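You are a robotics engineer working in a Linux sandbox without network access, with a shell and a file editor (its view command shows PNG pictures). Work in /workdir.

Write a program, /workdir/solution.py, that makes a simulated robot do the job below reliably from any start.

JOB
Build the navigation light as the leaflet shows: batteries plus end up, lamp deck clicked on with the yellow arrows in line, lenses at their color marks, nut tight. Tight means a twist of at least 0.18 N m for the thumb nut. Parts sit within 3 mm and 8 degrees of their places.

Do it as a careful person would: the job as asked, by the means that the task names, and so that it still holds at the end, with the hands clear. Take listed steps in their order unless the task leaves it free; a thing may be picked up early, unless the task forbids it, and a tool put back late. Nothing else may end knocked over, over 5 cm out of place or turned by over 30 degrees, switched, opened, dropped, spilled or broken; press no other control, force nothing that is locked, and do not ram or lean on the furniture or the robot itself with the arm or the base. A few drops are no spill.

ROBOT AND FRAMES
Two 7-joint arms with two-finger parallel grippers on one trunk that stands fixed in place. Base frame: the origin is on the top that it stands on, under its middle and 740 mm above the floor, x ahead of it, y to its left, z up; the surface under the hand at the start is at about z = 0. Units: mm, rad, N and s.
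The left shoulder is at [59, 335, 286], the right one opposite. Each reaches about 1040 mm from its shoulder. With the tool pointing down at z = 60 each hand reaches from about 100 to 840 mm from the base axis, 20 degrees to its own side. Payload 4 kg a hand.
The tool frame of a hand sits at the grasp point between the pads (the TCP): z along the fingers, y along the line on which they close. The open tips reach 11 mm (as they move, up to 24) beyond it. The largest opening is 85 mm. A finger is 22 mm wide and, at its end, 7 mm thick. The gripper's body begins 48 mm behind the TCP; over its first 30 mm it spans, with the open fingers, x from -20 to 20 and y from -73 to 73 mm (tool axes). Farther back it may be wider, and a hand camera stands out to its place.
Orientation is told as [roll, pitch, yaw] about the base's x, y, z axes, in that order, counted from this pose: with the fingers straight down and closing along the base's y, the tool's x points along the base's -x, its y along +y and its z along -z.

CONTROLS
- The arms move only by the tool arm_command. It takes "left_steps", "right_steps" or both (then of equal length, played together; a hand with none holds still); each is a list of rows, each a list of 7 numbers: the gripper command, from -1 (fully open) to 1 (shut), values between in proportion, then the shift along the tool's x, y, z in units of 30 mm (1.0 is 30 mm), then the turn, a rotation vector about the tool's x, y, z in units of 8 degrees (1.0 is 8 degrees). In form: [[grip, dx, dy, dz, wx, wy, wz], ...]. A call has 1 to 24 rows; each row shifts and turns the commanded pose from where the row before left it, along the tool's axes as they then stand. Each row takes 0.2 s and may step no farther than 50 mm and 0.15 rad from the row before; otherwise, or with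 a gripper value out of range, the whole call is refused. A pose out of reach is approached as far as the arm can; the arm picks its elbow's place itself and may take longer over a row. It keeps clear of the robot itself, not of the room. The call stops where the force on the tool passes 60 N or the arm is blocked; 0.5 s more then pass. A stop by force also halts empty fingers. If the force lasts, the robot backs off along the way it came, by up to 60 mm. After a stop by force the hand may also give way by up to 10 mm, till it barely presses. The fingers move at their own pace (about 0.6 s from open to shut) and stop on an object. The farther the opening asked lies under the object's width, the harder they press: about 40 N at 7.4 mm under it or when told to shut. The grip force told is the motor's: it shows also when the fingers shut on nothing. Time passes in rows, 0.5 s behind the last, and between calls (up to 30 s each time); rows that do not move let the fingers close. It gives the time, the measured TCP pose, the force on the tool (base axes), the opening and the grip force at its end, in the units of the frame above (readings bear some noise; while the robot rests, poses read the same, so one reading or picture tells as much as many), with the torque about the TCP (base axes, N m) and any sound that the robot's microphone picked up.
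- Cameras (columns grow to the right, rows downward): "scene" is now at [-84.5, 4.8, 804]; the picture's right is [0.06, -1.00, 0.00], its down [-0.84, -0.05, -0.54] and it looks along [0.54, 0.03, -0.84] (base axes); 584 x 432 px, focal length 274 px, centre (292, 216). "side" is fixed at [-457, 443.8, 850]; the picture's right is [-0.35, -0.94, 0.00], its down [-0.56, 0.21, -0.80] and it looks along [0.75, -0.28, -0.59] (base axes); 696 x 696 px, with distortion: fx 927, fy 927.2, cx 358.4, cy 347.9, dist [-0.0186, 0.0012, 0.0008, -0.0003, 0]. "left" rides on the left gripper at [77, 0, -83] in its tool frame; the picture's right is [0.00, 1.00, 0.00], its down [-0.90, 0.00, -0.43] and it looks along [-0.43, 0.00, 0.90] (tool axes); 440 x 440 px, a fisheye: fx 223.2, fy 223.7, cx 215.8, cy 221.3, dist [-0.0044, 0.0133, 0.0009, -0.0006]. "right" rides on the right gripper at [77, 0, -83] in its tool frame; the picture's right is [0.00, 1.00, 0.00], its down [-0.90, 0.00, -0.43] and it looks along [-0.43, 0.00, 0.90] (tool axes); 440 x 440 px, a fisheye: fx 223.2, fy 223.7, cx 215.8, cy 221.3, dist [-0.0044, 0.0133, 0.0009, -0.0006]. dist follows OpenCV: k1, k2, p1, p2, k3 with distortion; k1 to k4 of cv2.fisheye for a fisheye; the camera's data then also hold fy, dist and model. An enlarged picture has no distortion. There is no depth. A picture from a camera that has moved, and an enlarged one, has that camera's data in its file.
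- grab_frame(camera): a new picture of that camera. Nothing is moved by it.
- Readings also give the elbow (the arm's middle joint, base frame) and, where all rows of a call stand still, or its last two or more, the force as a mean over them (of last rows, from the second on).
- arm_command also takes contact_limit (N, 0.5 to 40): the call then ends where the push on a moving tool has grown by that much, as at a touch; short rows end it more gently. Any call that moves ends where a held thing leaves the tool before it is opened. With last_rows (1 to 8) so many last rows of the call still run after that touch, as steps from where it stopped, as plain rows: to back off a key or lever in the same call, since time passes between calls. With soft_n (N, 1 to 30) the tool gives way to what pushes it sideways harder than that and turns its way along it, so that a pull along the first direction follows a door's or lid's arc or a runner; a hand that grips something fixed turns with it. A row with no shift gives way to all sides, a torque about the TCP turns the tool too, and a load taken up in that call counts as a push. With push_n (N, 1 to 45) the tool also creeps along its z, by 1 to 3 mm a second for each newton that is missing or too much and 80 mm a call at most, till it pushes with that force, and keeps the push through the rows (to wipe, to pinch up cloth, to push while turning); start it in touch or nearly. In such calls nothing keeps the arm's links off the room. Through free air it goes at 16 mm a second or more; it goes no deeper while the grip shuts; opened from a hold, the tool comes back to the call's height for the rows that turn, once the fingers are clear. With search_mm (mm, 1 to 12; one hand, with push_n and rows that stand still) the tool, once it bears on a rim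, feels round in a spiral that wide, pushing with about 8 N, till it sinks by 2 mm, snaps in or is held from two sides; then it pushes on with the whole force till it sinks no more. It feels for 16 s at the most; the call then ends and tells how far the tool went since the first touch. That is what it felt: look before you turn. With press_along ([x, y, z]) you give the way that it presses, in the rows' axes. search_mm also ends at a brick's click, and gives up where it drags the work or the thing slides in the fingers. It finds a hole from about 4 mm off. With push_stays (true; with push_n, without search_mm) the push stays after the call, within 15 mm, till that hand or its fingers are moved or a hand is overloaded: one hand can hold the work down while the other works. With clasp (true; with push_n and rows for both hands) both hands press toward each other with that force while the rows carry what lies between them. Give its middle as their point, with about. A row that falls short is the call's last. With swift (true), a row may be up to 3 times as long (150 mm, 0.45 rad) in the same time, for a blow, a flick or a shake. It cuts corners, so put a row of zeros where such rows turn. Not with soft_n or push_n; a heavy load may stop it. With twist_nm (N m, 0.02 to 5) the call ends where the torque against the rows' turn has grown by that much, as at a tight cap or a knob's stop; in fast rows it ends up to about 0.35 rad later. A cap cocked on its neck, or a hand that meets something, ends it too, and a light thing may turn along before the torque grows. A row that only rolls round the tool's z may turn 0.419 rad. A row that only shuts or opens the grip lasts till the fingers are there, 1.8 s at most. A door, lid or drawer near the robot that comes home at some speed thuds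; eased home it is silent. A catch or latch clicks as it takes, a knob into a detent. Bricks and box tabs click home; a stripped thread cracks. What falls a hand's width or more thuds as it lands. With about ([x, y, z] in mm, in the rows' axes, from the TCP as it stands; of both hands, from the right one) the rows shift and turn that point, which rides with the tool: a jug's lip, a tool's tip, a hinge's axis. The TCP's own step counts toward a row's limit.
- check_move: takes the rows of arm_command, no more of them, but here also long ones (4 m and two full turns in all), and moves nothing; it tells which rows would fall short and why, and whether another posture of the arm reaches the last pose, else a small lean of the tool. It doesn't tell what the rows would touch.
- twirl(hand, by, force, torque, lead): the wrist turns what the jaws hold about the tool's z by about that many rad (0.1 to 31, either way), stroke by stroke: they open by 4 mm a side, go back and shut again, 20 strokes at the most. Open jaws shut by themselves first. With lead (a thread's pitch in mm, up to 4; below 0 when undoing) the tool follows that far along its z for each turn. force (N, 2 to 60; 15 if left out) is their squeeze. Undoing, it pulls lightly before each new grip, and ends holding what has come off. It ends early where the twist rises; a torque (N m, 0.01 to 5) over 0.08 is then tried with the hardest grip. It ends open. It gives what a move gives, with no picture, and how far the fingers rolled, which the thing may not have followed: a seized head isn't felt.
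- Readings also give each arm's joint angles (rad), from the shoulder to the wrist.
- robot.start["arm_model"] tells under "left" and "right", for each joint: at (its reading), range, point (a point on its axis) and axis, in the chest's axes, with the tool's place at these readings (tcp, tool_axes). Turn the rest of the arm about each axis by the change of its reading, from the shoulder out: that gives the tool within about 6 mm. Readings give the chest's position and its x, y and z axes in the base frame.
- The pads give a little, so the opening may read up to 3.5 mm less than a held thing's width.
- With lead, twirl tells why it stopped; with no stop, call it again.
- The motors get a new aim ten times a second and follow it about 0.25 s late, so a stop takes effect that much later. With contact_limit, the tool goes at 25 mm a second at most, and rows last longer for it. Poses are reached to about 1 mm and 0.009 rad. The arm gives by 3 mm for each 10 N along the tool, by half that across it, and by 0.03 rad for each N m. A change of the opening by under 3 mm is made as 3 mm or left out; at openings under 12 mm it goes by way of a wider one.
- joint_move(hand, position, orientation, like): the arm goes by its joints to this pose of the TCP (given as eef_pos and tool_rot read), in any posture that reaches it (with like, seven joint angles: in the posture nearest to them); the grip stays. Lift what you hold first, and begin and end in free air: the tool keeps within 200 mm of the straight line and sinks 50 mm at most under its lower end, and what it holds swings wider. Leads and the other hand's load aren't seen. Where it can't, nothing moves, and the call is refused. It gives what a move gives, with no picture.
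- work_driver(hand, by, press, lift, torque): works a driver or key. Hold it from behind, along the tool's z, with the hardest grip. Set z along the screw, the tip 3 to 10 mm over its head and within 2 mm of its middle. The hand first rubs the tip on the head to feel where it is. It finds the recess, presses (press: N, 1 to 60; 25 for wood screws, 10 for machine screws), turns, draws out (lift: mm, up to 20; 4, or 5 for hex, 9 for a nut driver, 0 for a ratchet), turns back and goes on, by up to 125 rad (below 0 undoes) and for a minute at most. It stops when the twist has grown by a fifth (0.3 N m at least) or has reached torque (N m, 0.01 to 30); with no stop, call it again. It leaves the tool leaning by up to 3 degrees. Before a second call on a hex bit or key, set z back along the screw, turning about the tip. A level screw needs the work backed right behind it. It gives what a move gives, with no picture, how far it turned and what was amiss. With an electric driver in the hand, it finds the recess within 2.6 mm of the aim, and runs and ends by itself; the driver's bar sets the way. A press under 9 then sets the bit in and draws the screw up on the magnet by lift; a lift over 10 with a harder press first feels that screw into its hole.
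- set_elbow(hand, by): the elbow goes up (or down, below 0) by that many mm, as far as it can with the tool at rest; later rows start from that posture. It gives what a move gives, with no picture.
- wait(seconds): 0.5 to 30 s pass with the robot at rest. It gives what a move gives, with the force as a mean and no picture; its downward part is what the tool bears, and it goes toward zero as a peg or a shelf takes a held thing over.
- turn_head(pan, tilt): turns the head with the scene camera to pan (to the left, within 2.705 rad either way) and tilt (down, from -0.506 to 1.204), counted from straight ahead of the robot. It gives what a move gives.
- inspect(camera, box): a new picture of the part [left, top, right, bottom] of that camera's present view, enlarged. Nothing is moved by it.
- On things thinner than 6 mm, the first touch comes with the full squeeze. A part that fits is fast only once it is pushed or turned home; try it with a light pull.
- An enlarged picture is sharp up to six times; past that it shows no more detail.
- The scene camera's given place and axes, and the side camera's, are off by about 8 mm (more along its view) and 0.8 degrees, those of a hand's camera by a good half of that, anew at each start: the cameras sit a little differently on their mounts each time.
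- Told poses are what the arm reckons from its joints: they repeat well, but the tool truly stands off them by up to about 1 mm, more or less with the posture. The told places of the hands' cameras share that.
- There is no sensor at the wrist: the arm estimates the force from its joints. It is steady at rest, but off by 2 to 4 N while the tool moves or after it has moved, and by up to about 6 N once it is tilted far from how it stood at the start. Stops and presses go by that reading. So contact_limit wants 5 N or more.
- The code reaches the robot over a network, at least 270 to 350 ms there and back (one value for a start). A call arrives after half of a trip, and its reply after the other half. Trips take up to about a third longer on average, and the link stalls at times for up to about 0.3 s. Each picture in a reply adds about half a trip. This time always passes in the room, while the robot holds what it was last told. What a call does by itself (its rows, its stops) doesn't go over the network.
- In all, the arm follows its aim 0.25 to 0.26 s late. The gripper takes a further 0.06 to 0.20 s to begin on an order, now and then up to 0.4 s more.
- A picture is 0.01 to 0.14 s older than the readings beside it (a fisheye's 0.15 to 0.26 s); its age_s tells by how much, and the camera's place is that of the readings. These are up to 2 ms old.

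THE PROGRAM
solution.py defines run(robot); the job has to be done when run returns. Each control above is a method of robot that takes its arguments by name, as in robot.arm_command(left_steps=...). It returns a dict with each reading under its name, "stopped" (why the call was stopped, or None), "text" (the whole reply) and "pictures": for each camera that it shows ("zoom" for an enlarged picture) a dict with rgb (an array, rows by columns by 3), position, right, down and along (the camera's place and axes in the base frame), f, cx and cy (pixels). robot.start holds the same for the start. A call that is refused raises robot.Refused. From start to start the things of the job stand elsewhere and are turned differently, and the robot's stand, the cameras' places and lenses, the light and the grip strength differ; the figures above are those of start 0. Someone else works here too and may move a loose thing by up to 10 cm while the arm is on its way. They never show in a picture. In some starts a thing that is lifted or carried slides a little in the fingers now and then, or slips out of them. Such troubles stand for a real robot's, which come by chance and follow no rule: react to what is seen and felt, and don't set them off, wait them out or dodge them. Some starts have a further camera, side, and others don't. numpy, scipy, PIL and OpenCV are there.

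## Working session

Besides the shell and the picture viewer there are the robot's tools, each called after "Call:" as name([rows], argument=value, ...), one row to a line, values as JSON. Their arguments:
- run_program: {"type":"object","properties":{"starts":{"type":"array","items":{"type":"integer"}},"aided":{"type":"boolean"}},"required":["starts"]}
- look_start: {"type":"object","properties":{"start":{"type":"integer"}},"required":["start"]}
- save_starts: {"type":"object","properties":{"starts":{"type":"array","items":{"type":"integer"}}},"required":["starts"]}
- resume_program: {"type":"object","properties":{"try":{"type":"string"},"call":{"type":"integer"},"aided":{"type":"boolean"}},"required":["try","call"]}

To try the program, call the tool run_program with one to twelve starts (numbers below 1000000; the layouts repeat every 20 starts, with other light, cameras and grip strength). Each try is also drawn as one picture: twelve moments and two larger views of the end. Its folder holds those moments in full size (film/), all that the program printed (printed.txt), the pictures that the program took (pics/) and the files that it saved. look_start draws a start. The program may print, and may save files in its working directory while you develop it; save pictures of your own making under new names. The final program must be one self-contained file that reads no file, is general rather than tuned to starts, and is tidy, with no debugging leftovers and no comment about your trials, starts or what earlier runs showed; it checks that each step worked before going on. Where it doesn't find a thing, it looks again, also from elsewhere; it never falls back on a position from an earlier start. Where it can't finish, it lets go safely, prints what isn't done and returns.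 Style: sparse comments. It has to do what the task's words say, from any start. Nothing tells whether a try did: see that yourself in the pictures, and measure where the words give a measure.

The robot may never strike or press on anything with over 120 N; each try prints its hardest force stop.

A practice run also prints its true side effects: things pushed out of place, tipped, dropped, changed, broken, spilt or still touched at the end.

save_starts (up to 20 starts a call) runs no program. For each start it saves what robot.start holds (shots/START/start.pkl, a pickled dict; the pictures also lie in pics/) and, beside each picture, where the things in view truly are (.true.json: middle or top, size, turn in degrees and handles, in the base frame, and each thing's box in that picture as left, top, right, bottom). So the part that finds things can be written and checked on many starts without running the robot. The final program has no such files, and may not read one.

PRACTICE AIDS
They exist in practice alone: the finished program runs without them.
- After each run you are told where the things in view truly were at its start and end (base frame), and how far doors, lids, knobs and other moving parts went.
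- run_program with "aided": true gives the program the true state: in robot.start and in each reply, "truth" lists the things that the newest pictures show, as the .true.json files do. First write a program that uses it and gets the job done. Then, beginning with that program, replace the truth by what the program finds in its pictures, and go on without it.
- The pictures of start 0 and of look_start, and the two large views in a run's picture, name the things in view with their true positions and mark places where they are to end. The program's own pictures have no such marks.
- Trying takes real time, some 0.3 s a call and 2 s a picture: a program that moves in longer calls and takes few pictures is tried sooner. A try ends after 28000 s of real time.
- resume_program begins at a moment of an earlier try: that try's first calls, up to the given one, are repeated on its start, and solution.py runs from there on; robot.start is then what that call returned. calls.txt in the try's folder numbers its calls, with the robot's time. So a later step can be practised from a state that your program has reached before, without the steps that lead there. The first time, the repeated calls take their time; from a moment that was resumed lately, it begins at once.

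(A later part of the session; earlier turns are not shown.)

```bash
cd /workdir; cat src/d_vision.py
```

```text
# ---------------------------------------------------------------- seeing

ON_TABLE = np.array([30, 30, 0.02, 1e-4, 1e-4, 0.5])
FREE = np.array([8, 8, 8, 0.3, 0.3, 0.3])
MOUNT_SPREAD = np.array([5, 5, 5, 0.012, 0.012, 0.012])
GREYS = [COLOURS.index(colour) for colour in ("dark", "steel", "mirror", "led", "hand")]


def camera_pose(frame):
    pose = shift(*frame["position"])
    pose[:3, :3] = Rotation.from_matrix(np.array([frame["right"], frame["down"], frame["along"]]).T).as_matrix()
    return pose


def ramp(value, start, end):
    return np.clip((value - start) / (end - start), 0, 1)


def chroma(rgb):
    """Red and blue against green, and their blend that is the same in sun and shade."""
    logs = np.log(cv2.GaussianBlur(rgb.astype(np.float32), (0, 0), 0.9) + 3)
    red, blue = logs[..., 0] - logs[..., 1], logs[..., 2] - logs[..., 1]
    return red, blue, 0.5 * red + 0.85 * blue


def table_tint(rgb):
    """The chroma of the green table top, which shows the camera's colour cast."""
    red, blue, blend = chroma(rgb)
    lit = (rgb[..., 1] > 45) & (rgb[..., 1] < 235)
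    counts, bins = np.histogram(blend[lit], 60, (-0.3, 0.06))
    counts = np.convolve(counts, np.hanning(9), "same")
    peaks = np.flatnonzero((counts >= np.roll(counts, 1)) & (counts >= np.roll(counts, -1)) & (counts >= 0.3 * counts.max()))
    table = lit & (np.abs(blend - bins[peaks[0]]) < 0.025)
    return np.median(red[table]), np.median(blue[table])


class View:
    """A pinhole picture, with the share that each colour has in each pixel."""

    def __init__(self, frame, mount, tint, bodies=()):
        self.told, self.mount, self.bodies = camera_pose(frame), mount, list(bodies)
        self.f, self.middle = frame["f"], np.array([frame["cx"], frame["cy"]]) - 0.5
        self.rgb = frame["rgb"]  # dbg
        r, g, b = np.moveaxis(cv2.GaussianBlur(frame["rgb"].astype(np.float32), (0, 0), 0.8), 2, 0)
        self.size = np.array(g.shape[::-1])
        self.features = np.dstack([(r + 2 * g + b) / 4, 1.5 * (r - g), 1.5 * (b - g)])
        red, blue, _ = chroma(frame["rgb"])
        red, blue = red - tint[0], blue - tint[1]
        blend, hue, depth = 0.5 * red + 0.85 * blue, np.arctan2(blue, red) / DEG, np.hypot(red, blue)

        def band(low, high, least):
            return ramp(hue, low - 3, low + 3) * ramp(hue, high + 3, high - 3) * ramp(depth, 0.75 * least, 1.25 * least)

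        share = {"red": band(-18, 16, 0.4), "orange": band(-50, -20, 0.58), "yellow": band(-105, -55, 0.3),
                 "green": band(-172, -132, 0.3), "blue": band(122, 168, 0.22),
                 "wood": band(-56, -24, 0.25) * ramp(depth, 0.75, 0.55)}
        pale = 1 - np.clip(sum(share.values()), 0, 1)
        grey = pale * np.maximum(ramp(blend, 0.035, 0.07), ramp(g, 22, 14)) * ramp(depth, 0.4, 0.3)
        table = pale * (1 - grey) * ramp(blend, -0.14, -0.08) * ramp(depth, 0.35, 0.25)
        around = [cv2.blur(image, (91, 91)) for image in (table * g + 0.02 * np.median(g), table + 0.02)]
        light = g * around[1] / np.maximum(around[0], 1e-3)
        share.update(table=table, grey=grey, steel=grey, hand=grey, mirror=grey + table, dark=grey * ramp(light, 1.5, 1.1),
                     white=grey * ramp(light, 0.5, 0.85))
        share["led"] = np.minimum(grey + share["yellow"] + share["wood"] + pale * ramp(red, 0.06, 0.12) * ramp(light, 1.05, 1.25), 1)
        share["blue"] = share["blue"] + grey * ramp(hue, 70, 105) * ramp(depth, 0.08, 0.14)
        share["cell"] = share["blue"] + share["yellow"]
        self.share = np.array([share[colour] for colour in COLOURS], np.float32)

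    @property
    def pose(self):
        return self.told @ self.mount

    def project(self, points):
        local = apply(inverse(self.pose), points)
        return self.f * local[..., :2] / np.maximum(local[..., 2:], 1) + self.middle

    def rays(self, pixels):
        return unit(np.insert((pixels - self.middle) / self.f, 2, 1, axis=-1) @ self.pose[:3, :3].T)

    def ground(self, pixel, height):
        ray = self.rays(np.array(pixel, float))
        return self.pose[:3, 3] + ray * (height - self.pose[2, 3]) / min(ray[2], -0.05)

    def scale(self, point):
        """Pixels per mm at this point."""
        return self.f / max(apply(inverse(self.pose), point)[2], 1)

    def shows(self, pixels, margin=1):
        return np.all((pixels >= margin) & (pixels < self.size - 1 - margin), axis=-1)

    def colour(self, colours, pixels):
        u, v = np.moveaxis(np.clip(np.rint(pixels), 0, self.size - 1).astype(int), -1, 0)
        return self.share[colours, v, u]

    def cover(self, shape, pose, others=()):
        """A grid of pixels over a part, with the colour that it gives each (0 on the table, -1 where that tells nothing)."""
        hull = self.project(apply(pose, shape.hull))
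        stride = max(np.sqrt(np.prod(np.ptp(hull, axis=0))) / 28, 1)
        low, high = np.maximum(hull.min(0) - 4 * stride, -stride), np.minimum(hull.max(0) + 4 * stride, self.size)
        pixels = np.dstack(np.meshgrid(*[np.arange(a, max(a + 1, b), stride) for a, b in zip(low, high)]))
        eye, rays = self.pose[:3, 3], self.rays(pixels.reshape(-1, 2))
        depth, colours = cast([(shape.shown(pose), pose)], eye, rays)
        limit = np.minimum(depth, np.linalg.norm(apply(pose, shape.centre) - eye))
        behind, backdrop = cast(others, eye, rays)
        colours[(behind < depth - 0.3) | ((backdrop == colours) & (colours > 0)) | (cast(self.bodies, eye, rays)[0] < limit - 0.3)] = -1
        return pixels, colours.reshape(pixels.shape[:2])

    def likeness(self, pixels, colours, moves=np.zeros(2)):
        """How well a cover, moved by so many pixels, matches the picture: its own colours, and the table's round it."""
        colours = np.where(self.shows(pixels), colours, -1)
        inside = colours > 0
        halo = (cv2.dilate(inside.astype(np.uint8), np.ones((7, 7), np.uint8)) > 0) & (colours == 0)
        weights = np.bincount(colours[inside])[colours[inside]] ** -0.5
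        own = self.colour(colours[inside], pixels[inside] + moves[..., None, :]) @ weights / max(weights.sum(), 4)
        return own, self.colour(0, pixels[halo] + moves[..., None, :]).sum(-1) / max(halo.sum(), 10)

    def nearby(self, shape, pose, reach, others=()):
        """The pose, shifted over the table by up to reach to where the part matches the picture best."""
        middle = apply(pose, shape.centre)
        shifts = np.insert(np.mgrid[-12:13, -12:13].reshape(2, -1).T, 2, 0, axis=1) * reach / 12
        inside, halo = self.likeness(*self.cover(shape, pose, others), self.project(middle + shifts) - self.project(middle))
        return shift(*shifts[np.argmax(inside * (0.3 + 0.7 * halo))]) @ pose

    def marks(self, shape, pose, others=()):
        """How much of the painted marks is seen in their places, less how much is missed there."""
        eye, total = self.pose[:3, 3], 0.0
        for mark in (solid for solid in shape.shown(pose) if solid.mark):
            points = apply(pose, (mark.hull[::2] + mark.hull.mean(0)) / 2)
            pixels = self.project(points)
            depth = cast([(shape.solids, pose)] + self.bodies + list(others), eye, unit(points - eye))[0]
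            seen = self.shows(pixels) & (depth > np.linalg.norm(points - eye, axis=1) - 1)
            total += (seen * (2 * self.colour(mark.colour, pixels) - 1)).mean()
        return total

    def edges(self, solids, pose, others, reach):
        """Model edge points, their normals in the picture, and how far and how clearly an edge is seen beside each."""
        eye = self.pose[:3, 3]
        rows = np.vstack([solid.edges(apply(inverse(pose), eye)) for solid in solids])
        points = apply(pose, rows[:, :3])
        pixels = self.project(points)
        along = self.project(points + 0.1 * rows[:, 3:] @ pose[:3, :3].T) - pixels
        normals = unit(along)[:, ::-1] * (1, -1)
        scale = self.scale(points.mean(0))
        probes = self.rays(pixels + np.array([0, -2.0, 2.0])[:, None, None] * normals).reshape(-1, 3)
        own, own_colour = cast([(solids, pose)], eye, probes)
        rest, rest_colour = cast(self.bodies + list(others), eye, probes)
        distance = np.linalg.norm(points - eye, axis=1)
        seen = self.shows(pixels, 3) & (own.reshape(3, -1)[0] > distance - 0.5) & (rest.reshape(3, -1).min(0) > distance - 1)
        _, before, after = np.where(own < rest, own_colour, rest_colour).reshape(3, -1)[:, seen, None]
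        points, pixels, normals = points[seen], pixels[seen], normals[seen]
        length = np.minimum(np.linalg.norm(along[seen], axis=1) / (0.07 * scale), 1)
        if len(points) == 0:
            return points, normals, length, length, length
        reach = np.clip(reach * scale, 1.5, 45)
        steps = np.arange(-int(2 * reach) - 2, int(2 * reach) + 3) / 2
        path = pixels[:, None] + steps[:, None] * normals[:, None]
        profile = sum(cv2.remap(self.features, (path + side * normals[:, None, ::-1] * (1, -1)).astype(np.float32), None,
                                cv2.INTER_LINEAR, borderMode=cv2.BORDER_REPLICATE) for side in (-1.5, 0, 1.5)) / 3
        slope = np.linalg.norm(profile[:, 2:] - profile[:, :-2], axis=2)
        path, steps, aside = path[:, 2:-2], steps[2:-2], 2.2 * normals[:, None]
        change = (self.colour(before, path - aside) - self.colour(before, path + aside)
                  + self.colour(after, path + aside) - self.colour(after, path - aside))
        plain = (before == after) | (np.isin(before, GREYS) & np.isin(after, GREYS))
        inner = 0.5 * np.maximum(self.colour(before, path - aside) * self.colour(after, path + aside), 0.2)
        peak = (slope[:, 1:-1] >= slope[:, :-2]) & (slope[:, 1:-1] >= slope[:, 2:])
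        strength = peak * np.where(plain, inner, 0.1 + 0.9 * ramp(change, 0.1, 0.9)) * slope[:, 1:-1] / (slope[:, 1:-1] + 5)
        row, best = np.arange(len(points)), np.argmax(strength * np.exp(-0.5 * (steps / reach) ** 2), axis=1)
        low, mid, high = (slope[row, best + k] for k in range(3))
        offset = steps[best] + 0.25 * np.clip((low - high) / np.minimum(low - 2 * mid + high, -1e-3), -1, 1)
        return points, normals, offset, strength[row, best] * length, np.where(plain[:, 0], 0.4, 0.8) * length


def twist(vector):
    return shift(*vector[:3]) @ turn(*vector[3:])


def fit(solids, pose, views, spread=ON_TABLE, reach=4.0, others=(), frame=None, mount_spread=None):
    """Moves a part onto its edges in the views; gives the pose and the share of the edges that are found there.

    It may shift and turn along the axes of frame, by about spread. With mount_spread the views' camera is set right too.
    """
    frame = shift(*pose[:3, 3]) if frame is None else frame
    start, mount, moves = inverse(frame) @ pose, views[0].mount, np.zeros(12)
    prior = np.diag(np.r_[spread, np.full(6, 1e-6) if mount_spread is None else mount_spread] ** -2.0)
    quality = 0.0
    for reach in [r for r in (12, 8, 5.5, 4, 2.7, 1.8, 1.2, 0.8, 0.6) if r <= reach]:
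        rows, misses, weights, found, wanted = [], [], [], 0.0, 1e-6
        for view in views:
            points, normals, offsets, strengths, ideal = view.edges(solids, pose, others, reach)
            seen = apply(inverse(view.pose), points)
            pull = np.c_[normals, -(normals * seen[:, :2]).sum(1) / seen[:, 2]]
            on_part = pull @ view.pose[:3, :3].T @ frame[:3, :3]
            arms = apply(inverse(frame), points) - moves[:3]
            rows.append(np.c_[on_part, np.cross(arms, on_part), -pull, -np.cross(seen, pull)])
            misses.append(offsets * seen[:, 2] / view.f)
            blur = 0.25 + 0.6 * seen[:, 2] / view.f
            weights.append(strengths / blur ** 2 / 4)
            found += (strengths * (np.abs(misses[-1]) < 1.3 * blur)).sum()
            wanted += ideal.sum()
        rows, misses, weights = np.vstack(rows), np.concatenate(misses), np.concatenate(weights)
        step, quality = np.zeros(12), found / wanted
        for _ in range(4):
            trust = weights / (1 + ((misses - rows @ step) / (0.3 * reach)) ** 2)
            step = np.linalg.solve(rows.T @ (trust[:, None] * rows) + prior, rows.T @ (trust * misses) - prior @ moves)
        moves += step
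        pose = frame @ twist(moves[:6]) @ start
        if mount_spread is not None:
            for view in views:
                view.mount = mount @ twist(moves[6:])
    return pose, quality


def rough_mount(views, points):
    """The camera's mount with which the points, one as seen in each view, fall together; and their common place."""
    def misses(guess):
        mount, point = twist(guess[2:] * MOUNT_SPREAD), np.r_[guess[:2], points[0][2]]
        aims = [unit(apply(inverse(view.told @ mount), point)) - unit(apply(inverse(view.pose), seen))
                for view, seen in zip(views, points)]
        return np.r_[150 * np.concatenate(aims), guess[2:]]

    guess = least_squares(misses, np.r_[points[0][:2], np.zeros(6)]).x
    return twist(guess[2:] * MOUNT_SPREAD), guess[:2]


def patches(view, shape):
    """Pixels at which a part of this shape may have its middle."""
    if shape.key == "dark":
        mask = cv2.medianBlur((view.share[0] < 0.5).astype(np.uint8), 5)
        _, labels, stats, _ = cv2.connectedComponentsWithStats(1 - mask)
        mask[stats[labels, 4] < 2000] = 1
        room = cv2.GaussianBlur(cv2.distanceTransform(mask, cv2.DIST_L2, 5), (0, 0), 2)
        grey = cv2.dilate(cv2.blur(view.share[COLOURS.index("grey")], (25, 25)), np.ones((25, 25))) > 0.3
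        middles = np.argwhere((room >= cv2.dilate(room, np.ones((15, 15)))) & (room > 8) & grey)[:, ::-1]
        areas = np.pi * room[middles[:, 1], middles[:, 0]] ** 2
    else:
        mask = (view.share[COLOURS.index(shape.key)] > 0.5).astype(np.uint8)
        mask = cv2.medianBlur(cv2.morphologyEx(mask, cv2.MORPH_CLOSE, np.ones((5, 5))), 3)
        _, _, stats, middles = cv2.connectedComponentsWithStats(mask)
        middles, areas = middles[1:], stats[1:, 4]
    kept = []
    for middle, area in zip(middles[areas > 15], areas[areas > 15]):
        place, eye = view.ground(middle, 15), view.pose[:3, 3]
        if shape.area[0] < area / view.scale(place) ** 2 < shape.area[1] and np.hypot(*place[:2]) < 1100:
            if cast(view.bodies, eye, view.rays(middle)[None])[0] > np.linalg.norm(place - eye):
                kept.append(middle)
    return kept[:12]


def rate(view, shape, pose, quality, others=()):
    """A score up to 1 for a fitted part, from its colours, the table round it and its edges."""
    inside, halo = view.likeness(*view.cover(shape, pose, others))
    return shape.ease * inside * (0.3 + 0.7 * halo) * np.interp(quality, (0, 0.6, 1), (0.2, 0.92, 1.1))


def detect(view, shape, anyhow=False, others=()):
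    """Parts of a shape on the table, as (score, pose). With anyhow, also those that do not stand as they should."""
    found = []
    rests = shape.rests if anyhow or shape is DECK else shape.rests[:1]
    keys = [COLOURS.index(colour) for colour in ("blue", "yellow")] if shape is BATTERY else range(1, len(COLOURS))
    steps = 6 if shape.pieces else 2
    nearby = np.mgrid[-steps:steps + 1, -steps:steps + 1].reshape(2, -1).T * min(0.12 * shape.size, 5)
    for middle in patches(view, shape):
        guesses = []
        for rest in rests:
            height = apply(rest, shape.centre)[2]
            for yaw in circle(shape.turns if abs(rest[2, 2]) > 0.9 else 24):
                pose = shift(*view.ground(middle, height)[:2]) @ turn(z=yaw) @ rest
                pixels, colours = view.cover(shape, pose, others)
                weights = np.isin(colours, keys).astype(np.uint8)
                if weights.any():
                    if shape.key == "dark":
                        weights = cv2.distanceTransform(np.pad(weights, 1), cv2.DIST_L2, 5)[1:-1, 1:-1] ** 4
                    moves = middle - np.tensordot(weights / weights.sum(), pixels) + nearby * view.scale(pose[:3, 3])
                    inside, halo = view.likeness(pixels, colours, moves)
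                    scores = inside * (0.3 + 0.7 * halo)
                    move = view.ground(middle + moves[np.argmax(scores)], height) - view.ground(middle, height)
                    guesses.append((scores.max(), shift(*move) @ pose))
        best = (0, None)
        for likeness, pose in sorted(guesses, key=lambda guess: -guess[0])[:4]:
            if likeness > 0.3 and best[0] < 0.85:
                pose, quality = fit(shape.shown(pose), pose, [view], reach=5.5, others=others, frame=shift(*apply(pose, shape.centre)))
                if view.shows(view.project(apply(pose, shape.hull))).mean() > 0.75:
                    usual = 1 if tilt(pose) < 0.3 or shape is DECK else 0.9
                    best = max(best, (usual * rate(view, shape, pose, quality, others), pose), key=lambda guess: guess[0])
        if best[0] > 0.3:
            found.append(best)
    return found


def locate(views, shape, point, others, guesses):
    """A part that lies anyhow on or against the others near a point, as (score, pose), from guesses and by its colour."""
    points = np.r_[point[:2], 0] + np.mgrid[-100:101:4, -100:101:4, 2:150:4].reshape(3, -1).T
    own, votes = [solid.colour for solid in shape.solids], np.zeros(len(points))
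    for view in views:
        eye, pixels = view.pose[:3, 3], view.project(points)
        depth, backdrop = cast(view.bodies + others, eye, unit(points - eye))
        telling = backdrop == 0 if shape.key in ("dark", "led") else ~np.isin(backdrop, own + GREYS[1:] * (shape.key == "white"))
        telling &= view.shows(pixels) & (depth > np.linalg.norm(points - eye, axis=1))
        votes += telling * np.where(view.colour(COLOURS.index(shape.key), pixels) > 0.5, 1, -2)
    cloud, rated = points[votes >= 2], []
    if len(cloud) > 8:
        middle = np.median(cloud, axis=0)
        middle = cloud[np.linalg.norm(cloud - middle, axis=1) < 1.6 * shape.size + 10].mean(0)
        shifts = np.mgrid[-2:3, -2:3, -2:3].reshape(3, -1).T * 0.17 * shape.size
        for spin in Rotation.random(300 if shape.turns > 1 else 90, random_state=0).as_rotvec():
            pose = shift(*middle) @ turn(*spin) @ shift(*-shape.centre)
            scores = 0
            for view in views:
                inside, halo = view.likeness(*view.cover(shape, pose, others), view.project(middle + shifts) - view.project(middle))
                scores = scores + inside * (0.3 + 0.7 * halo)
            rated.append((scores.max(), shift(*shifts[np.argmax(scores)]) @ pose))
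    found = [(0, None)]
    for pose in guesses + [pose for _, pose in sorted(rated, key=lambda guess: -guess[0])[:8]]:
        for reach in (5.5, 2.7):
            pose, quality = fit(shape.shown(pose), pose, views, FREE, reach, others, shift(*apply(pose, shape.centre)))
        found.append((np.mean(sorted(rate(view, shape, pose, quality, others) for view in views)[-2:]), pose))
    return max(found, key=lambda guess: guess[0])


def find_leaflet(view):
    """The leaflet's pose, from its three darkest drawings, its blank paper and the table before it; or None."""
    def face(places):
        return np.array([(-0.453 * up, across, 0.892 * up) for across, up in places])

    drawings = [face([(y + dy, up + du) for dy, du in polar(r, circle(6))])
                for y, up, r in ((101, 47, 23), (-101, 35, 15), (-152, 225, 20))]
    paper = face([(y, up) for y in (-195, -150, -50, 0, 45, 160, 195) for up in (12, 45, 78)] + [(130, 285), (195, 285)])
    table = np.array([(12, y, 0) for y in np.linspace(-200, 200, 9)] + [(-12, -225, 0), (-12, 225, 0)])
    grey = view.share[COLOURS.index("grey")]
    light = view.features[..., 0] / np.maximum(cv2.blur(view.features[..., 0], (25, 25)), 1)

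    def score(pose):
        def at(image, points):
            u, v = np.clip(np.rint(view.project(apply(pose, points))), 0, view.size - 1).astype(int).T
            return image[v, u]
        dark = np.prod([ramp(at(light, points), 0.95, 0.6).mean() + 0.1 for points in drawings]) ** (1 / 3)
        return dark * (at(grey, paper) * ramp(at(light, paper), 0.8, 1)).mean() * at(view.share[0], table).mean()

    _, _, stats, middles = cv2.connectedComponentsWithStats(((light < 0.7) & (grey > 0.5)).astype(np.uint8))
    discs = [view.ground(middle, 42) for middle, area in zip(middles, stats[:, 4]) if 40 < area < 1500]
    poses = [shift(*disc[:2]) @ turn(z=yaw) @ shift(21, -101) for disc in discs if np.hypot(*disc[:2]) < 1100 for yaw in circle(72)]
    pose = max(poses, key=score, default=np.eye(4))
    for step in (8, 4, 2):
        pose = max((pose @ shift(x, y) @ turn(z=yaw / 300) for x in (0, -step, step) for y in (0, -step, step)
                    for yaw in (0, -step, step)), key=score)
    return pose if score(pose) > 0.4 else None
```

```bash
cd /workdir; cat src/b_arm.py src/e_rig.py
```

```text
# ---------------------------------------------------------------- arms and free space

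def tip_reach(opening):
    """How far the fingertips stand beyond the TCP at this opening."""
    sine = 0.649 - (85 - opening) / 114.3
    return min(24.0, 11 + 57.15 * (np.sqrt(1 - sine ** 2) - 0.761))


def hand_balls(opening):
    """The hand as balls (x, y, z, radius) in the tool frame."""
    tip, half = tip_reach(opening), opening / 2
    balls = [(0, 0, z, 39) for z in (-115, -155, -195, -235, -275)] + [(81, 0, -90, 20), (-52, 0, -93, 22)]
    for side in (-1, 1):
        knuckle, link = np.array([half + 14, tip - 47]), np.array([49 + opening / 10, -58])
        balls += [(62, 25 * side, -143, 24), (0, 18 * side, -69, 21), (0, side * link[0], link[1], 16),
                  (0, side * knuckle[0], knuckle[1], 14),
                  (0, side * (knuckle[0] + link[0]) / 2, (knuckle[1] + link[1]) / 2, 15)]
        balls += [(x, side * (half + 3.3), tip - 3.5, 3.5) for x in (-7, 0, 7)]
        balls += [(x, side * (half + 6.5), tip - z, 6.5) for x in (-4.5, 4.5) for z in (13, 23, 33)]
    return np.array(balls, float)


def trunk_balls():
    foot = [(0, 0, 25, 52), (0, 0, 65, 45), (50, 0, 100, 30), (10, 0, 100, 34), (-55, 0, 100, 38)]
    pole = [(-160 * s, 0, 100 + 650 * s, 27) for s in np.linspace(0.05, 1, 17)]
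    return np.array(foot + pole + [(-130, 0, 800, 85)], float)


class Arm:
    """Kinematics of one arm, for many postures at once."""

    def __init__(self, model, chest):
        self.at = np.array(model["at"])
        self.low, self.high = np.array(model["range"]).T
        self.points = np.array(model["point"]) + chest
        self.axes = unit(np.array(model["axis"]))
        self.tool = shift(*(np.array(model["tcp"]) + chest))
        self.tool[:3, :3] = Rotation.from_matrix(np.array(model["tool_axes"]).T).as_matrix()
        self.column = np.array([(*self.points[0, :2], z, 50) for z in (30, 100, 170, 230)])

    def chain(self, q):
        """Joint points, joint axes and tool pose."""
        rot, pos = np.tile(np.eye(3), (len(q), 1, 1)), np.zeros((len(q), 3))
        points, axes = [], []
        for i, (point, axis) in enumerate(zip(self.points, self.axes)):
            points.append(rot @ point + pos)
            axes.append(rot @ axis)
            cross = np.cross(np.eye(3), axis)
            angle = (q[:, i] - self.at[i])[:, None, None]
            rot = rot @ (np.eye(3) + np.sin(angle) * cross + (1 - np.cos(angle)) * (cross @ cross))
            pos = points[-1] - rot @ point
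        tool = np.tile(np.eye(4), (len(q), 1, 1))
        tool[:, :3, :3], tool[:, :3, 3] = rot, pos
        return np.stack(points, 1), np.stack(axes, 1), tool @ self.tool

    def seed(self, poses, swivel):
        wrist = poses[:, :3, 3] - 310 * poses[:, :3, 2] - self.points[1]
        q = np.tile([0, 0.4, 0, 1.7, 0, 1.0, 0], (len(poses), 1))
        q[:, 2] = swivel
        q[:, 0] = np.arctan2(wrist[:, 1], wrist[:, 0]) * self.axes[0, 2] + 0.8 * q[:, 2]
        axes = np.swapaxes(self.chain(q)[2][:, :3, :3], 1, 2) @ poses[:, :3, :3]
        roll = np.arctan2(axes[:, 1, 0] - axes[:, 0, 1], axes[:, 0, 0] + axes[:, 1, 1])
        q[:, 6] = roll * np.sign(self.axes[6] @ self.tool[:3, 2])
        return q

    def solve(self, poses, seeds):
        """Postures for these poses, with the third joint as seeded, and their distance from the joints' ends."""
        q, error = seeds.copy(), np.ones(len(seeds))
        for _ in range(30):
            busy = error > 2e-4
            if not busy.any():
                break
            points, axes, tool = self.chain(q[busy])
            spin = Rotation.from_matrix(poses[busy, :3, :3] @ np.swapaxes(tool[:, :3, :3], 1, 2)).as_rotvec()
            miss = np.c_[(poses[busy, :3, 3] - tool[:, :3, 3]) / 300, spin]
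            error[busy] = np.linalg.norm(miss, axis=1)
            jacobian = np.concatenate([np.cross(axes, tool[:, None, :3, 3] - points) / 300, axes], 2)
            jacobian[:, 2] = 0
            normal = np.swapaxes(jacobian, 1, 2) @ jacobian + 1e-3 * np.eye(6)
            step = (jacobian @ np.linalg.solve(normal, miss[..., None]))[..., 0]
            q[busy] += step / np.maximum(1, np.abs(step).max(1, keepdims=True) / 0.5)
        q = wrap(q)
        slack = np.minimum(q - self.low, self.high - q)
        slack[:, 3] = np.minimum(slack[:, 3], q[:, 3] - 0.25)
        return q, np.where(error < 2e-3, slack.min(1), -1)

    def balls(self, q, hand):
        """Ball centres and radii: eight for the shoulder and upper arm, then the rest, the hand last."""
        points, axes, tool = self.chain(q)
        shoulder, elbow, wrist = points[:, 1], points[:, 3], points[:, 5]
        links = [(shoulder + s * axes[:, 1], 52) for s in (-28, 28)]
        links += [(shoulder + s * (elbow - shoulder), 48) for s in np.linspace(0.15, 0.85, 6)]
        links += [(elbow + s * axes[:, 3], 52) for s in (-28, 28)]
        links += [(elbow + s * (wrist - elbow), 43) for s in (0.2, 0.4, 0.6, 0.8)]
        links += [(wrist + s * axes[:, 5], 42) for s in (-20, 20)]
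        in_hand = np.einsum("nij,mj->nmi", tool[:, :3, :3], hand[:, :3]) + tool[:, None, :3, 3]
        centres = np.concatenate([np.stack([c for c, _ in links], 1), in_hand], 1)
        return centres, np.r_[[r for _, r in links], hand[:, 3]]


def ball_gap(centres, radii, others, other_radii):
    apart = np.linalg.norm(centres[:, :, None] - others[..., None, :, :], axis=3)
    return (apart - radii[:, None] - other_radii).min((1, 2))


class Room:
    """What the arms have to keep clear of, apart from the parts."""

    def __init__(self):
        self.low = np.array([-130.0, -445.0])
        self.high = np.array([620.0, 445.0])
        self.leaflet = None
        self.trunk = trunk_balls()

    def admit(self, place):
        """The table goes on for a good hand's width round every part."""
        self.low = np.minimum(self.low, place[:2] - 115)
        self.high = np.maximum(self.high, place[:2] + 115)

    def gap(self, centres, radii):
        border = np.minimum(centres[..., :2] - self.low, self.high - centres[..., :2])
        border[..., 0] += np.maximum(centres[..., 2] - 400, 0)
        gap = border.min(2) + 15
        if self.leaflet is None:
            gap = np.minimum(gap, np.hypot(np.maximum(280 - centres[..., 0], 0), np.maximum(centres[..., 2] - 270, 0)))
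        else:
            x, y, z = np.moveaxis(apply(inverse(self.leaflet), centres), 2, 0)
            across = np.maximum.reduce([0.892 * x + 0.453 * z, z - 265, -195 - x])
            gap = np.minimum(gap, np.hypot(np.maximum(across, 0), np.maximum(np.abs(y) - 210, 0)))
        return (gap - radii).min(1)


# ---------------------------------------------------------------- moving and looking

PARK = np.array([0, -0.1, 0, 1.15, 0, 1.3, 0])
LENS = shift(77, 0, -83) @ turn(y=-0.445) @ turn(z=np.pi / 2)


class Plan:
    def __init__(self, hand, index, cost, postures):
        self.hand, self.index, self.cost, self.postures = hand, index, cost, postures


class Rig:
    """The robot: its readings, its cameras and moves that keep clear of the room and the parts."""

    def __init__(self, robot):
        self.robot = robot
        self.state = dict(robot.start)
        chest = np.array(self.state["chest position"])
        self.arms = {hand: Arm(self.state["arm_model"][hand], chest) for hand in HANDS}
        self.room = Room()
        self.parts = []
        self.aim = {hand: self.pose(hand) for hand in HANDS}
        self.opening = {hand: 85.0 for hand in HANDS}
        self.frames = dict(robot.start["pictures"])
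        self.mounts = {camera: np.eye(4) for camera in HANDS + ("scene",)}
        self.tints = {}
        self.heard = []

    def call(self, control, **arguments):
        try:
            reply = getattr(self.robot, control)(**arguments)
        except self.robot.Refused as refusal:
            note("REFUSED", control, refusal)  # dbg
            raise Refusal(f"{control} was refused: {refusal}")
        self.state.update(reply)
        self.heard += [line for line in reply["text"].splitlines() if line.startswith("heard")]
        note_call(self, control, arguments, reply)  # dbg
        for part in filter(None, map(self.held, HANDS)):
            before, part.pose = part.middle, self.pose(part.hand) @ part.in_hand
            if self.width(part.hand) < 1.5 or "left the tool" in (reply.get("stopped") or ""):
                self.aim[part.hand] = self.pose(part.hand)
                part.lose(part.middle + np.clip(before - part.middle, -70, 70))
                raise Setback(f"the {part.name} slipped out of the hand")
        return reply

    def pose(self, hand):
        pose = shift(*self.state[hand + "_eef_pos"])
        pose[:3, :3] = Rotation.from_euler("xyz", self.state[hand + "_tool_rot"]).as_matrix()
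        return pose @ DOWN

    def joints(self, hand):
        return np.array(self.state[hand + "_joint angles"])

    def width(self, hand):
        return self.state[hand + "_grip_width"]

    def held(self, hand):
        return next((part for part in self.parts if part.hand == hand), None)

    def rows(self, hand, rows, **options):
        """Plays rows of (shift, turn) in the tool's axes."""
        grip = float(np.clip(1 - self.opening[hand] / 42.5, -1, 1))
        steps = [[grip, *(row[:3] / 30).tolist(), *(row[3:] / (8 * DEG)).tolist()] for row in np.array(rows, float)]
        for first in range(0, len(steps), 24):
            reply = self.call("arm_command", **{hand + "_steps": steps[first:first + 24]}, **options)
            if reply["stopped"]:
                break
        for row in np.array(rows, float):
            self.aim[hand] = self.aim[hand] @ shift(*row[:3]) @ turn(*row[3:])
        distance, angle = difference(self.aim[hand], self.pose(hand))
        if reply["stopped"] or "push_n" in options or distance > 4 or angle > 0.04:
            self.aim[hand] = self.pose(hand)
        return reply

    def glide(self, hand, goal, step=30.0, **options):
        """Moves in a straight line; tells whether nothing stopped it."""
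        rest = inverse(self.aim[hand]) @ goal
        spin = Rotation.from_matrix(rest[:3, :3]).as_rotvec()
        count = int(max(np.linalg.norm(rest[:3, 3]) / step, np.linalg.norm(spin) / 0.1)) + 1
        rows = [np.r_[rest[:3, 3] / count @ turn(*spin * i / count)[:3, :3], spin / count] for i in range(count)]
        return not self.rows(hand, rows, **options)["stopped"]

    def grip(self, hand, opening):
        self.opening[hand] = opening
        self.rows(hand, [np.zeros(6)])
        return self.width(hand)

    def roll(self, hand, angle, step=0.4, **options):
        """Turns the tool about its own axis; tells whether nothing stopped it."""
        count = int(abs(angle) / step) + 1
        return not self.rows(hand, [(0, 0, 0, 0, 0, angle / count)] * count, **options)["stopped"]

    def body(self, hand, opening=None):
        part = self.held(hand)
        if opening is None:
            opening = self.width(hand)
        if part is None:
            return hand_balls(opening)
        return np.vstack([hand_balls(opening), part.shape.placed_balls(part.in_hand)])

    def gap(self, hand, q, body, skip=(), other=None):
        """The clearance of each posture. The other arm is taken as it stands, or as given."""
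        centres, radii = self.arms[hand].balls(q, body)
        far = OTHER[hand]
        far_q = self.joints(far) if other is None else other
        far_centres, far_radii = self.arms[far].balls(far_q[None], hand_balls(self.width(far)))
        fixed = np.vstack([self.room.trunk, self.arms[far].column, np.c_[far_centres[0], far_radii]])
        column = self.arms[hand].column
        gaps = [ball_gap(centres, radii, fixed[:, :3], fixed[:, 3]),
                ball_gap(centres[:, 14:], radii[14:], column[:, :3], column[:, 3]),
                ball_gap(centres[:, 21:], radii[21:], centres[:, :8], radii[:8]),
                self.room.gap(centres[:, 2:], radii[2:]) - 5,
                ((centres[..., 2] - radii) * np.where(radii > 12, 2, 30))[:, :16 + len(hand_balls(0))].min(1)]
        things = [part.balls for part in self.parts if part.pose is not None and not part.hand and part not in skip]
        if things:
            things = np.vstack(things)
            gaps.append(2 * ball_gap(centres[:, 14:], radii[14:], things[:, :3], things[:, 3]))
        return np.min(gaps, axis=0)

    def plans(self, hand, tracks, costs=0.0, opening=None, skip=()):
        """Rates tracks, which are equally long lists of tool poses; gives the feasible ones, the best first."""
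        arm, tracks = self.arms[hand], np.array(tracks)
        costs = np.broadcast_to(costs, len(tracks))
        body = self.body(hand, opening)
        other = self.joints(OTHER[hand]) if self.held(OTHER[hand]) else PARK
        found = []
        for swivel in (0.0, 0.7, -0.7):
            extra = costs + 1.5 * abs(swivel)
            index = np.flatnonzero(extra < min([plan.cost for plan in found], default=np.inf))
            q, postures, worst = None, np.zeros(tracks.shape[:2] + (7,)), np.zeros(len(tracks))
            for k in reversed(range(tracks.shape[1])):
                if len(index) == 0:
                    break
                before = arm.seed(tracks[index, k], swivel) if q is None else q
                after, slack = arm.solve(tracks[index, k], before)
                good = slack > 0.04
                if q is not None:
                    good &= np.abs(after - before).max(1) < 2
                index, q, slack = index[good], after[good], slack[good]
                gap = np.concatenate([self.gap(hand, q[i:i + 64], body, skip, other) for i in range(0, len(q), 64)] or [[]])
                postures[index, k] = q
                worst[index] = np.maximum(worst[index], 2 * np.maximum(1 - slack / 0.25, 0) ** 2
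                                          + 3 * np.maximum(1 - gap / 30, 0) ** 2)
                index, q = index[gap > 0], q[gap > 0]
            for i in index:
                way = 0.2 * np.abs(postures[i, 0] - self.joints(hand)).max()
                found.append(Plan(hand, i, extra[i] + worst[i] + way, postures[i]))
        return sorted(found, key=lambda plan: plan.cost)

    def passable(self, hand, start, end):
        q = start + np.linspace(0, 1, int(np.abs(end - start).max() / 0.04) + 3)[:, None] * (end - start)
        tcp = self.arms[hand].chain(q)[2][:, :3, 3]
        line = tcp[-1] - tcp[0]
        along = np.clip((tcp - tcp[0]) @ line / max(line @ line, 1), 0, 1)
        if np.linalg.norm(tcp - tcp[0] - along[:, None] * line, axis=1).max() > 170:
            return False
        lower_end = tcp[[0, -1], 2].min()
        if tcp[:, 2].min() < lower_end - (12 if lower_end < 220 else 35):
            return False
        gap = self.gap(hand, q, self.body(hand))
        away = np.linalg.norm(tcp[:, None] - tcp[[0, -1]], axis=2)
        return bool(np.all(gap >= np.minimum(20, (gap[[0, -1]] - 3 + 0.1 * away).min(1))))

    def route(self, hand, goal, refused):
        """Postures that lead to the goal, leaving out the legs that were refused."""
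        def free(a, b):
            return all(np.abs(np.r_[a, b] - leg).max() > 0.2 for leg in refused) and self.passable(hand, a, b)

        arm, start = self.arms[hand], self.joints(hand)
        if free(start, goal):
            return [goal]
        stops = []
        for q in (start, goal, (start + goal) / 2):
            pose = arm.chain(q[None])[2][0]
            moved = np.array([shift(x, y, z) @ pose for x, y in ((0, 0), (70, 0), (-70, 0), (0, 70), (0, -70))
                              for z in (0, 60, 140, 260) if x or y or z])
            raised, slack = arm.solve(moved, np.tile(q, (len(moved), 1)))
            stops += list(raised[slack > 0.04])
            stops += [np.r_[swing, PARK[1:6], q[6]] for swing in (0, q[0] / 2, q[0])]
        stops = np.array(stops)
        nodes = np.vstack([start, goal, stops[self.gap(hand, stops, self.body(hand)) > 8]])
        length = np.abs(nodes[:, None] - nodes).max(2) + 0.4
        checked = set()
        for _ in range(400):
            cost, after = length[:, 1].copy(), np.ones(len(nodes), int)
            cost[1] = 0
            for _ in range(4):
                after, cost = np.argmin(length + cost, 1), (length + cost).min(1)
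                cost[1] = 0
            if not np.isfinite(cost[0]):
                break
            path = [0]
            while path[-1] != 1 and len(path) < 8:
                path.append(after[path[-1]])
            for a, b in zip(path, path[1:]):
                if (a, b) not in checked and not free(nodes[a], nodes[b]):
                    length[a, b] = length[b, a] = np.inf
                    break
                checked.add((a, b))
            else:
                return list(nodes[path[1:]])
        raise Setback(f"the {hand} arm finds no clear way")

    def travel(self, hand, goal, refused=()):
        """Goes to a posture by the joints. A long leg that is refused is taken in halves, a short one is got round."""
        stops, halved = self.route(hand, goal, refused), 0
        while stops:
            pose = self.arms[hand].chain(stops[0][None])[2][0]
            angles = Rotation.from_matrix((pose @ DOWN)[:3, :3]).as_euler("xyz")
            try:
                reply = self.call("joint_move", hand=hand, position=pose[:3, 3].tolist(), orientation=angles.tolist(),
                                  like=stops[0].tolist())
            except Refusal:
                if np.abs(stops[0] - self.joints(hand)).max() > 0.8 and halved < 6:
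                    stops.insert(0, (stops[0] + self.joints(hand)) / 2)
                    halved += 1
                    continue
                if len(refused) == 4:
                    raise
                return self.travel(hand, goal, (*refused, np.r_[self.joints(hand), stops[0]]))
            stops.pop(0)
            self.aim[hand] = self.pose(hand)
            if reply["stopped"] or difference(pose, self.pose(hand))[0] > 10:
                raise Setback(f"the {hand} arm was stopped on its way")

    def park(self, hand):
        now = self.joints(hand)
        if np.abs(now - PARK)[:6].max() > 0.15:
            self.travel(hand, np.r_[PARK[:6], np.clip(now[6], -2.0, 2.0)])

    def start(self, plan):
        """Goes to the first pose of a plan, with the other arm out of the way unless it is at work."""
        if not self.held(OTHER[plan.hand]):
            self.park(OTHER[plan.hand])
        self.travel(plan.hand, plan.postures[0])

    def picture(self, camera, centre, reach):
        """An enlarged picture of what lies within reach of centre."""
        frame = self.frames[camera]
        height, width = frame["rgb"].shape[:2]
        told = camera_pose(frame) if camera == "scene" else self.pose(camera) @ LENS
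        x, y, z = apply(inverse(told @ self.mounts[camera]), centre)
        distance = np.linalg.norm([x, y, z])
        scale = 1 / z if camera == "scene" else np.arctan2(np.hypot(x, y), z) / max(np.hypot(x, y), 1e-6)
        half = np.clip(frame["f"] * np.arctan(reach / distance), height / 12 + 1, 0.26 * height)
        half = np.array([half * width / height, half])
        middle = np.clip(frame["f"] * scale * np.array([x, y]) + (frame["cx"], frame["cy"]), half, (width, height) - half)
        reply = self.call("inspect", camera=camera, box=[int(v) for v in np.r_[middle - half, middle + half]])
        return self.view(camera, reply["pictures"]["zoom"])

    def view(self, camera, frame):
        if camera not in self.tints:
            self.tints[camera] = table_tint(frame["rgb"])
        bodies = [(TRUNK, np.eye(4))]
        if self.room.leaflet is not None:
            bodies.append((LEAFLET, self.room.leaflet @ turn(x=np.pi / 2)))
        if camera in HANDS:
            bodies.append((finger_solids(self.width(camera)), self.pose(camera)))
        view = View(frame, self.mounts[camera], self.tints[camera], bodies)
        view.camera = camera
        view.tag = f"{CALLS[0]:03d}_{camera}"  # dbg
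        keep(self, view, frame)  # dbg
        return view
```

```bash
cd /workdir; cat src/f_bench.py
```

```text
# ---------------------------------------------------------------- keeping track of the parts

BEARINGS = dict(zip(LENSES, (np.pi, -0.982, 0.982)))
# Heights of a part's bottom in its seat and where it first meets the light, over the base's or else the deck's bottom.
ON_BASE = {BATTERY: (18, 44), SEAL: (24.2, 44), DECK: (32, 44)}
ON_DECK = {LAMP: (49.2, 104), **dict.fromkeys(LENSES, (42.6, 49.6)), LID: (75.8, 104), NUT: (92, 104)}
LEVELS = {**ON_BASE, **ON_DECK}
# So near to their seats these parts are fast on the light, and are not to be lifted again.
FAST = {DECK: 2.5, NUT: 6.5}


def twins(shape, pose):
    """A pose, and the upturned one if the part is the same that way and does not stand upright."""
    return [pose, shape.upturned(pose)] if shape in (SEAL, LAMP, *LENSES) and pose[2, 2] < 0.8 else [pose]


class Part:
    """A loose thing. In a hand, in_hand is its pose in the tool frame and width the opening that it keeps."""

    def __init__(self, shape):
        self.shape, self.name = shape, shape.name
        self.pose = self.hand = self.in_hand = self.width = self.lost_near = None
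        self.exact = False

    def lose(self, near):
        self.pose, self.hand, self.exact, self.lost_near = None, None, False, near

    @property
    def middle(self):
        return apply(self.pose, self.shape.centre)

    @property
    def body(self):
        return self.shape.shown(self.pose), self.pose

    @property
    def balls(self):
        return self.shape.placed_balls(self.pose)

    @property
    def top(self):
        return apply(self.pose, self.shape.hull)[:, 2].max()


class Bench(Rig):
    """The robot with its map of the table."""

    def __init__(self, robot):
        super().__init__(robot)
        self.parts = [Part(shape) for shape in SHAPES for _ in range(shape.count)]
        self.base = next(part for part in self.parts if part.shape is BASE)
        self.built = []

    def seats(self, shape):
        """Where a part may go, in the frame of the light's base."""
        if shape is BATTERY:
            taken = [seat[:2, 3] for _, seat in self.built]
            return [shift(*hole, ON_BASE[shape][0]) @ turn(z=heading(hole)) for hole in HOLES
                    if all(np.linalg.norm(hole - other) > 7 for other in taken)]
        if shape in ON_BASE:
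            return [shift(z=ON_BASE[shape][0])]
        return [shift(z=ON_BASE[DECK][0] + ON_DECK[shape][0]) @ turn(z=BEARINGS.get(shape, 0))]

    def others(self, but=None):
        return [part for part in self.parts if part is not but and part.pose is not None]

    def bodies(self, but):
        """The parts that may hide, or stand behind, the one that is looked at."""
        return [part.body for part in self.others(but) if part.hand
                or (part.exact and np.linalg.norm(part.middle - but.middle) < 110 + part.shape.size)]

    def take_stock(self, views, wanted, lost=None):
        """Enters in the map those of the wanted parts that the views show, and gives them. The lost one may lie anyhow."""
        found = [(score, shape, pose, view.pose[:3, 3]) for view in views for shape in dict.fromkeys(part.shape for part in wanted)
                 for score, pose in detect(view, shape, lost is not None and shape is lost.shape)]
        fixed = [part for part in self.others() if part not in wanted or (part is self.base and part.shape is not BASE)]
        seen = []
        for score, shape, pose, eye in sorted(found, key=lambda item: -item[0]):
            middle = apply(pose, shape.centre)
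            free = [part for part in wanted if part.shape is shape and part not in seen]
            outside = np.any(middle[:2] < self.room.low) or np.any(middle[:2] > self.room.high)
            if not free or score < (0.6 if outside else 0.47):
                continue
            known = [part for part in seen + fixed if part not in free]
            rays = unit(apply(pose, shape.hull[::5]) * 0.7 + middle * 0.3 - eye)
            if np.isfinite(cast([part.body for part in known], eye, rays)[0]).mean() > 0.55 or any(
                    np.linalg.norm((part.middle - middle)[:2]) < 0.4 * min(part.shape.size + shape.size, 100)
                    for part in known if not part.hand):
                continue
            part = min(free, key=lambda part: 45 if part.pose is None else np.linalg.norm(part.middle - middle))
            note(f"   seen {shape.name} {score:.2f} {P4(pose)} was {P4(part.pose)}")  # dbg
            part.pose, part.exact = pose, False
            seen.append(part)
            self.room.admit(middle)
        if isinstance(views, list): show(views[0], seen, "stock")  # dbg
        return seen

    def survey(self, lost=None):
        """Looks over the table from the head."""
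        for hand in HANDS:
            if not self.held(hand):
                self.park(hand)
        self.call("turn_head", pan=0.0, tilt=1.1)
        self.frames["scene"] = self.call("grab_frame", camera="scene")["pictures"]["scene"]
        if "scene" not in self.tints:
            self.picture("scene", (330, 0, 0), 250)
        if self.room.leaflet is None:
            self.room.leaflet = find_leaflet(self.view("scene", self.frames["scene"]))
            note("leaflet", P4(self.room.leaflet))  # dbg
        tiles = [(x, y, 0) for x in (110, 290, 490, 730) for y in (-400, -135, 135, 400)]
        self.take_stock((self.picture("scene", tile, 150) for tile in tiles), [part for part in self.parts if not part.hand], lost)

    def correct_survey(self):
        """Shifts what only the head has seen by the error of its camera, which the base's true place shows."""
        for hand in HANDS:
            self.park(hand)
        offsets = [(self.base.pose - pose)[:2, 3] for _, pose in detect(self.picture("scene", self.base.middle, 120), BASE)]
        offset = min(offsets, key=np.linalg.norm, default=(0, 0))
        note("survey offset", offsets)  # dbg
        if np.linalg.norm(offset) > 40:
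            return
        move, told = shift(*offset), camera_pose(self.frames["scene"])
        self.mounts["scene"] = inverse(told) @ move @ told @ self.mounts["scene"]
        for part in self.others():
            if not part.exact:
                part.pose = move @ part.pose
        if self.room.leaflet is not None:
            self.room.leaflet = move @ self.room.leaflet

    def vantage(self, hand, point, height, yaws=circle(12), leans=(0, 25 * DEG), aside=50):
        """Plans for looking down at a point."""
        options = [(yaw, side, lean) for yaw in yaws for lean in leans for side in (circle(4) if lean else [0])]
        tracks = [[shift(*point) @ turn(z=yaw + side) @ turn(y=lean) @ turn(z=-side) @ DOWN @ shift(-aside, 0, -height)]
                  for yaw, side, lean in options]
        return self.plans(hand, tracks, np.array([8 * lean ** 2 for _, _, lean in options]))

    def idle(self, hand):
        return 0.8 * (np.abs(self.joints(OTHER[hand]) - PARK)[:6].max() > 0.15)

    def look_down(self, point, hands):
        """Brings a hand's camera high over a point, on a side from which no camera looks now; gives that hand, or None."""
        def sightline(tool):
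            return unit((tool @ LENS)[:3, 3] - point)

        def cost(plan):
            line = sightline(self.arms[plan.hand].chain(plan.postures)[2][0])
            return plan.cost + self.idle(plan.hand) + 3 * any(line @ sightline(self.pose(hand)) > 0.88 for hand in HANDS)

        for plan in sorted((plan for hand in hands for plan in self.vantage(hand, point, 250, aside=-45)), key=cost)[:4]:
            try:
                self.start(plan)
            except Setback:
                continue
            return plan.hand
        return None

    def crowded(self, part):
        """Whether a part is so near to another that it may be propped on it."""
        balls = np.vstack([other.balls for other in self.others(part)] + [self.room.trunk])
        return (np.linalg.norm(apply(part.pose, part.shape.hull)[:, None] - balls[:, :3], axis=2) - balls[:, 3]).min() < 4

    def look_round(self, part, point):
        """Looks from three sides for a part that lies anyhow on or against others near a point."""
        shape, views = part.shape, []
        for yaw in circle(3):
            plans = [plan for hand in HANDS for plan in self.vantage(hand, (*point[:2], 0), 200, yaw + np.array([0, -0.4, 0.4]), aside=-45)]
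            for plan in sorted(plans, key=lambda plan: plan.cost + self.idle(plan.hand))[:1]:
                self.start(plan)
                views.append(self.picture(plan.hand, (*point[:2], 50), 105))
                if np.linalg.norm((self.base.middle - point)[:2]) < 110:
                    self.measure(self.base, plan.hand)
        if len(views) < 2:
            return
        others = [other.body for other in self.others(part) if np.linalg.norm(other.middle - point) < 200]
        seats = [self.base.pose @ seat for seat in self.seats(shape)]
        score, pose = locate(views, shape, point, others, seats + [part.pose] * (part.pose is not None))
        note(f"   locate {part.name} {score:.2f} {P4(pose)} was {P4(part.pose)}")  # dbg
        _p = Part(shape); _p.pose = pose; [show(view, [_p], "locate", others) for view in views]  # dbg
        if score < 0.55 or difference(pose, seats[0])[0] < FAST.get(shape, 0):
            return
        if part.pose is None or np.linalg.norm(apply(pose, shape.centre) - part.middle) > 2.5:
            part.pose, part.exact = max(twins(shape, pose), key=lambda twin: twin[2, 2]), True

    def search(self, part):
        """Looks for a part: near its last place, then from the head, then on the light, then all over the table."""
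        if part.pose is not None:
            part.lose(part.middle)
        near = part.lost_near
        note("search", part.name, near)  # dbg
        hands = [hand for hand in HANDS if self.held(hand)] or HANDS
        places = [(x, y) for x in (300, 500, 110, 700) for y in (390, 130, -130, -390)]
        for place in [near, near] * (near is not None) + [None] + places:
            if place is None:
                self.survey(part)
            else:
                hand = self.look_down(np.r_[place[:2], 0], hands)
                if hand and self.take_stock([self.picture(hand, np.r_[place[:2], 0], 190)], [part], part):
                    self.measure(part, hand)
            if near is not None and self.base in self.others(part):
                if part.pose is None and place is None:
                    self.look_round(part, self.base.middle)
                elif part.pose is not None and self.crowded(part):
                    self.look_round(part, part.middle)
            if part.pose is not None:
                return
        raise Missing(f"the {part.name} is nowhere to be seen")

    def measure(self, part, hand, margin=14):
        """Refines the place of a part that rests on the table from a close picture; tells whether it was made out."""
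        shape, others = part.shape, self.bodies(part)
        view = self.picture(hand, part.middle, min(shape.size, 60) + margin)

        def refined(pose, reach=2.7):
            pose, quality = fit(shape.shown(pose), pose, [view], reach=reach, others=others, frame=shift(*apply(pose, shape.centre)))
            return rate(view, shape, pose, quality, others), pose

        guesses = [refined(part.pose)] + [refined(part.pose, 8)] * (not part.exact)
        if max(score for score, _ in guesses) < 0.72:
            guesses += [refined(part.pose, 12), refined(view.nearby(shape, part.pose, margin, others), 4)]
            if part is self.base or not (part.exact and self.crowded(part)):
                guesses += [found for found in detect(view, shape, True, others)
                            if np.linalg.norm(apply(found[1], shape.centre) - part.middle) < 15 + margin]
        score, pose = max(guesses, key=lambda guess: guess[0])
        if shape in (NUT, LID) and abs(pose[2, 2]) > 0.9:
            score, pose = max(refined(pose), refined(shape.upturned(pose), 5.5), key=lambda guess: guess[0])
        if any(solid.mark for solid in shape.shown(pose)):
            spun = max((pose @ turn(z=spin) for spin in circle(60)), key=lambda spun: view.marks(shape, spun, others))
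            if view.marks(shape, spun, others) > max(view.marks(shape, pose, others), 0) + 0.4:
                score, pose = refined(spun)
            if not part.exact or difference(pose, part.pose)[0] > 4:
                score *= view.marks(shape, pose, others) > -0.3 or LENSES[0] in shape.pieces
        note(f"   measure {part.name} {score:.2f} {P4(pose)} was {P4(part.pose)} {TRUE(self, part)}")  # dbg
        made_out = score > (0.36 if part.exact and difference(pose, part.pose)[0] < 2.5 else 0.5)
        if made_out:
            part.pose, part.exact = pose, True
        show(view, [part], "measure", others)  # dbg
        return made_out

    def calibrate(self, hand):
        """Finds how the camera sits on its hand, from several views of the bare base; tells whether they agree."""
        base, views, sightings = self.base, [], []
        if base.pose is None:
            self.search(base)
        for yaw, height, aside in ((0, 190, 50), (80, 70, 10), (170, 60, 70), (260, 110, 20), (310, 150, 130)):
            yaws = (yaw + np.array([0, -25, 25, -50, 50])) * DEG
            plans = self.vantage(hand, base.middle, height, yaws, (0, 20 * DEG, 40 * DEG), aside)
            if not plans:
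                continue
            self.start(plans[0])
            view = self.picture(hand, base.middle, 72 if views else 90)
            found = [(score, pose) for score, pose in detect(view, BASE) if difference(pose, base.pose)[0] < 40]
            note("   cal", [(round(float(s), 2), P4(p)) for s, p in found])  # dbg
            if found:
                views.append(view)
                sightings.append(max(found, key=lambda sighting: sighting[0]))
                base.pose = sightings[0][1]
            elif not views:
                self.search(base)
                return False
        if len(views) < 3:
            return False
        mount, place = rough_mount(views, [apply(pose, (0, 0, 15)) for _, pose in sightings])
        for view in views:
            view.mount = mount
        pose = max(sightings, key=lambda sighting: sighting[0])[1]
        pose, quality = fit(BASE.solids, shift(*place - pose[:2, 3]) @ pose, views, reach=8, mount_spread=MOUNT_SPREAD)
        fits = [fit(BASE.solids, pose, [view], reach=1.8) for view in views]
        note(f"calibrated {hand} q{quality:.2f} {P4(pose)} {[(round(difference(p, pose)[0], 2), round(q, 2)) for p, q in fits]} {views[0].mount[:3, 3]} {Rotation.from_matrix(views[0].mount[:3, :3]).as_rotvec() * 1000}".replace("np.float64", ""))  # dbg
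        if any(difference(alone, pose)[0] > 1.2 or share < 0.6 * quality for alone, share in fits) or quality < 0.35:
            for view in views: base.pose = pose; show(view, [base], "cal")  # dbg
            return False
        self.mounts[hand], base.pose = views[0].mount, pose
        return self.measure(base, hand)
```

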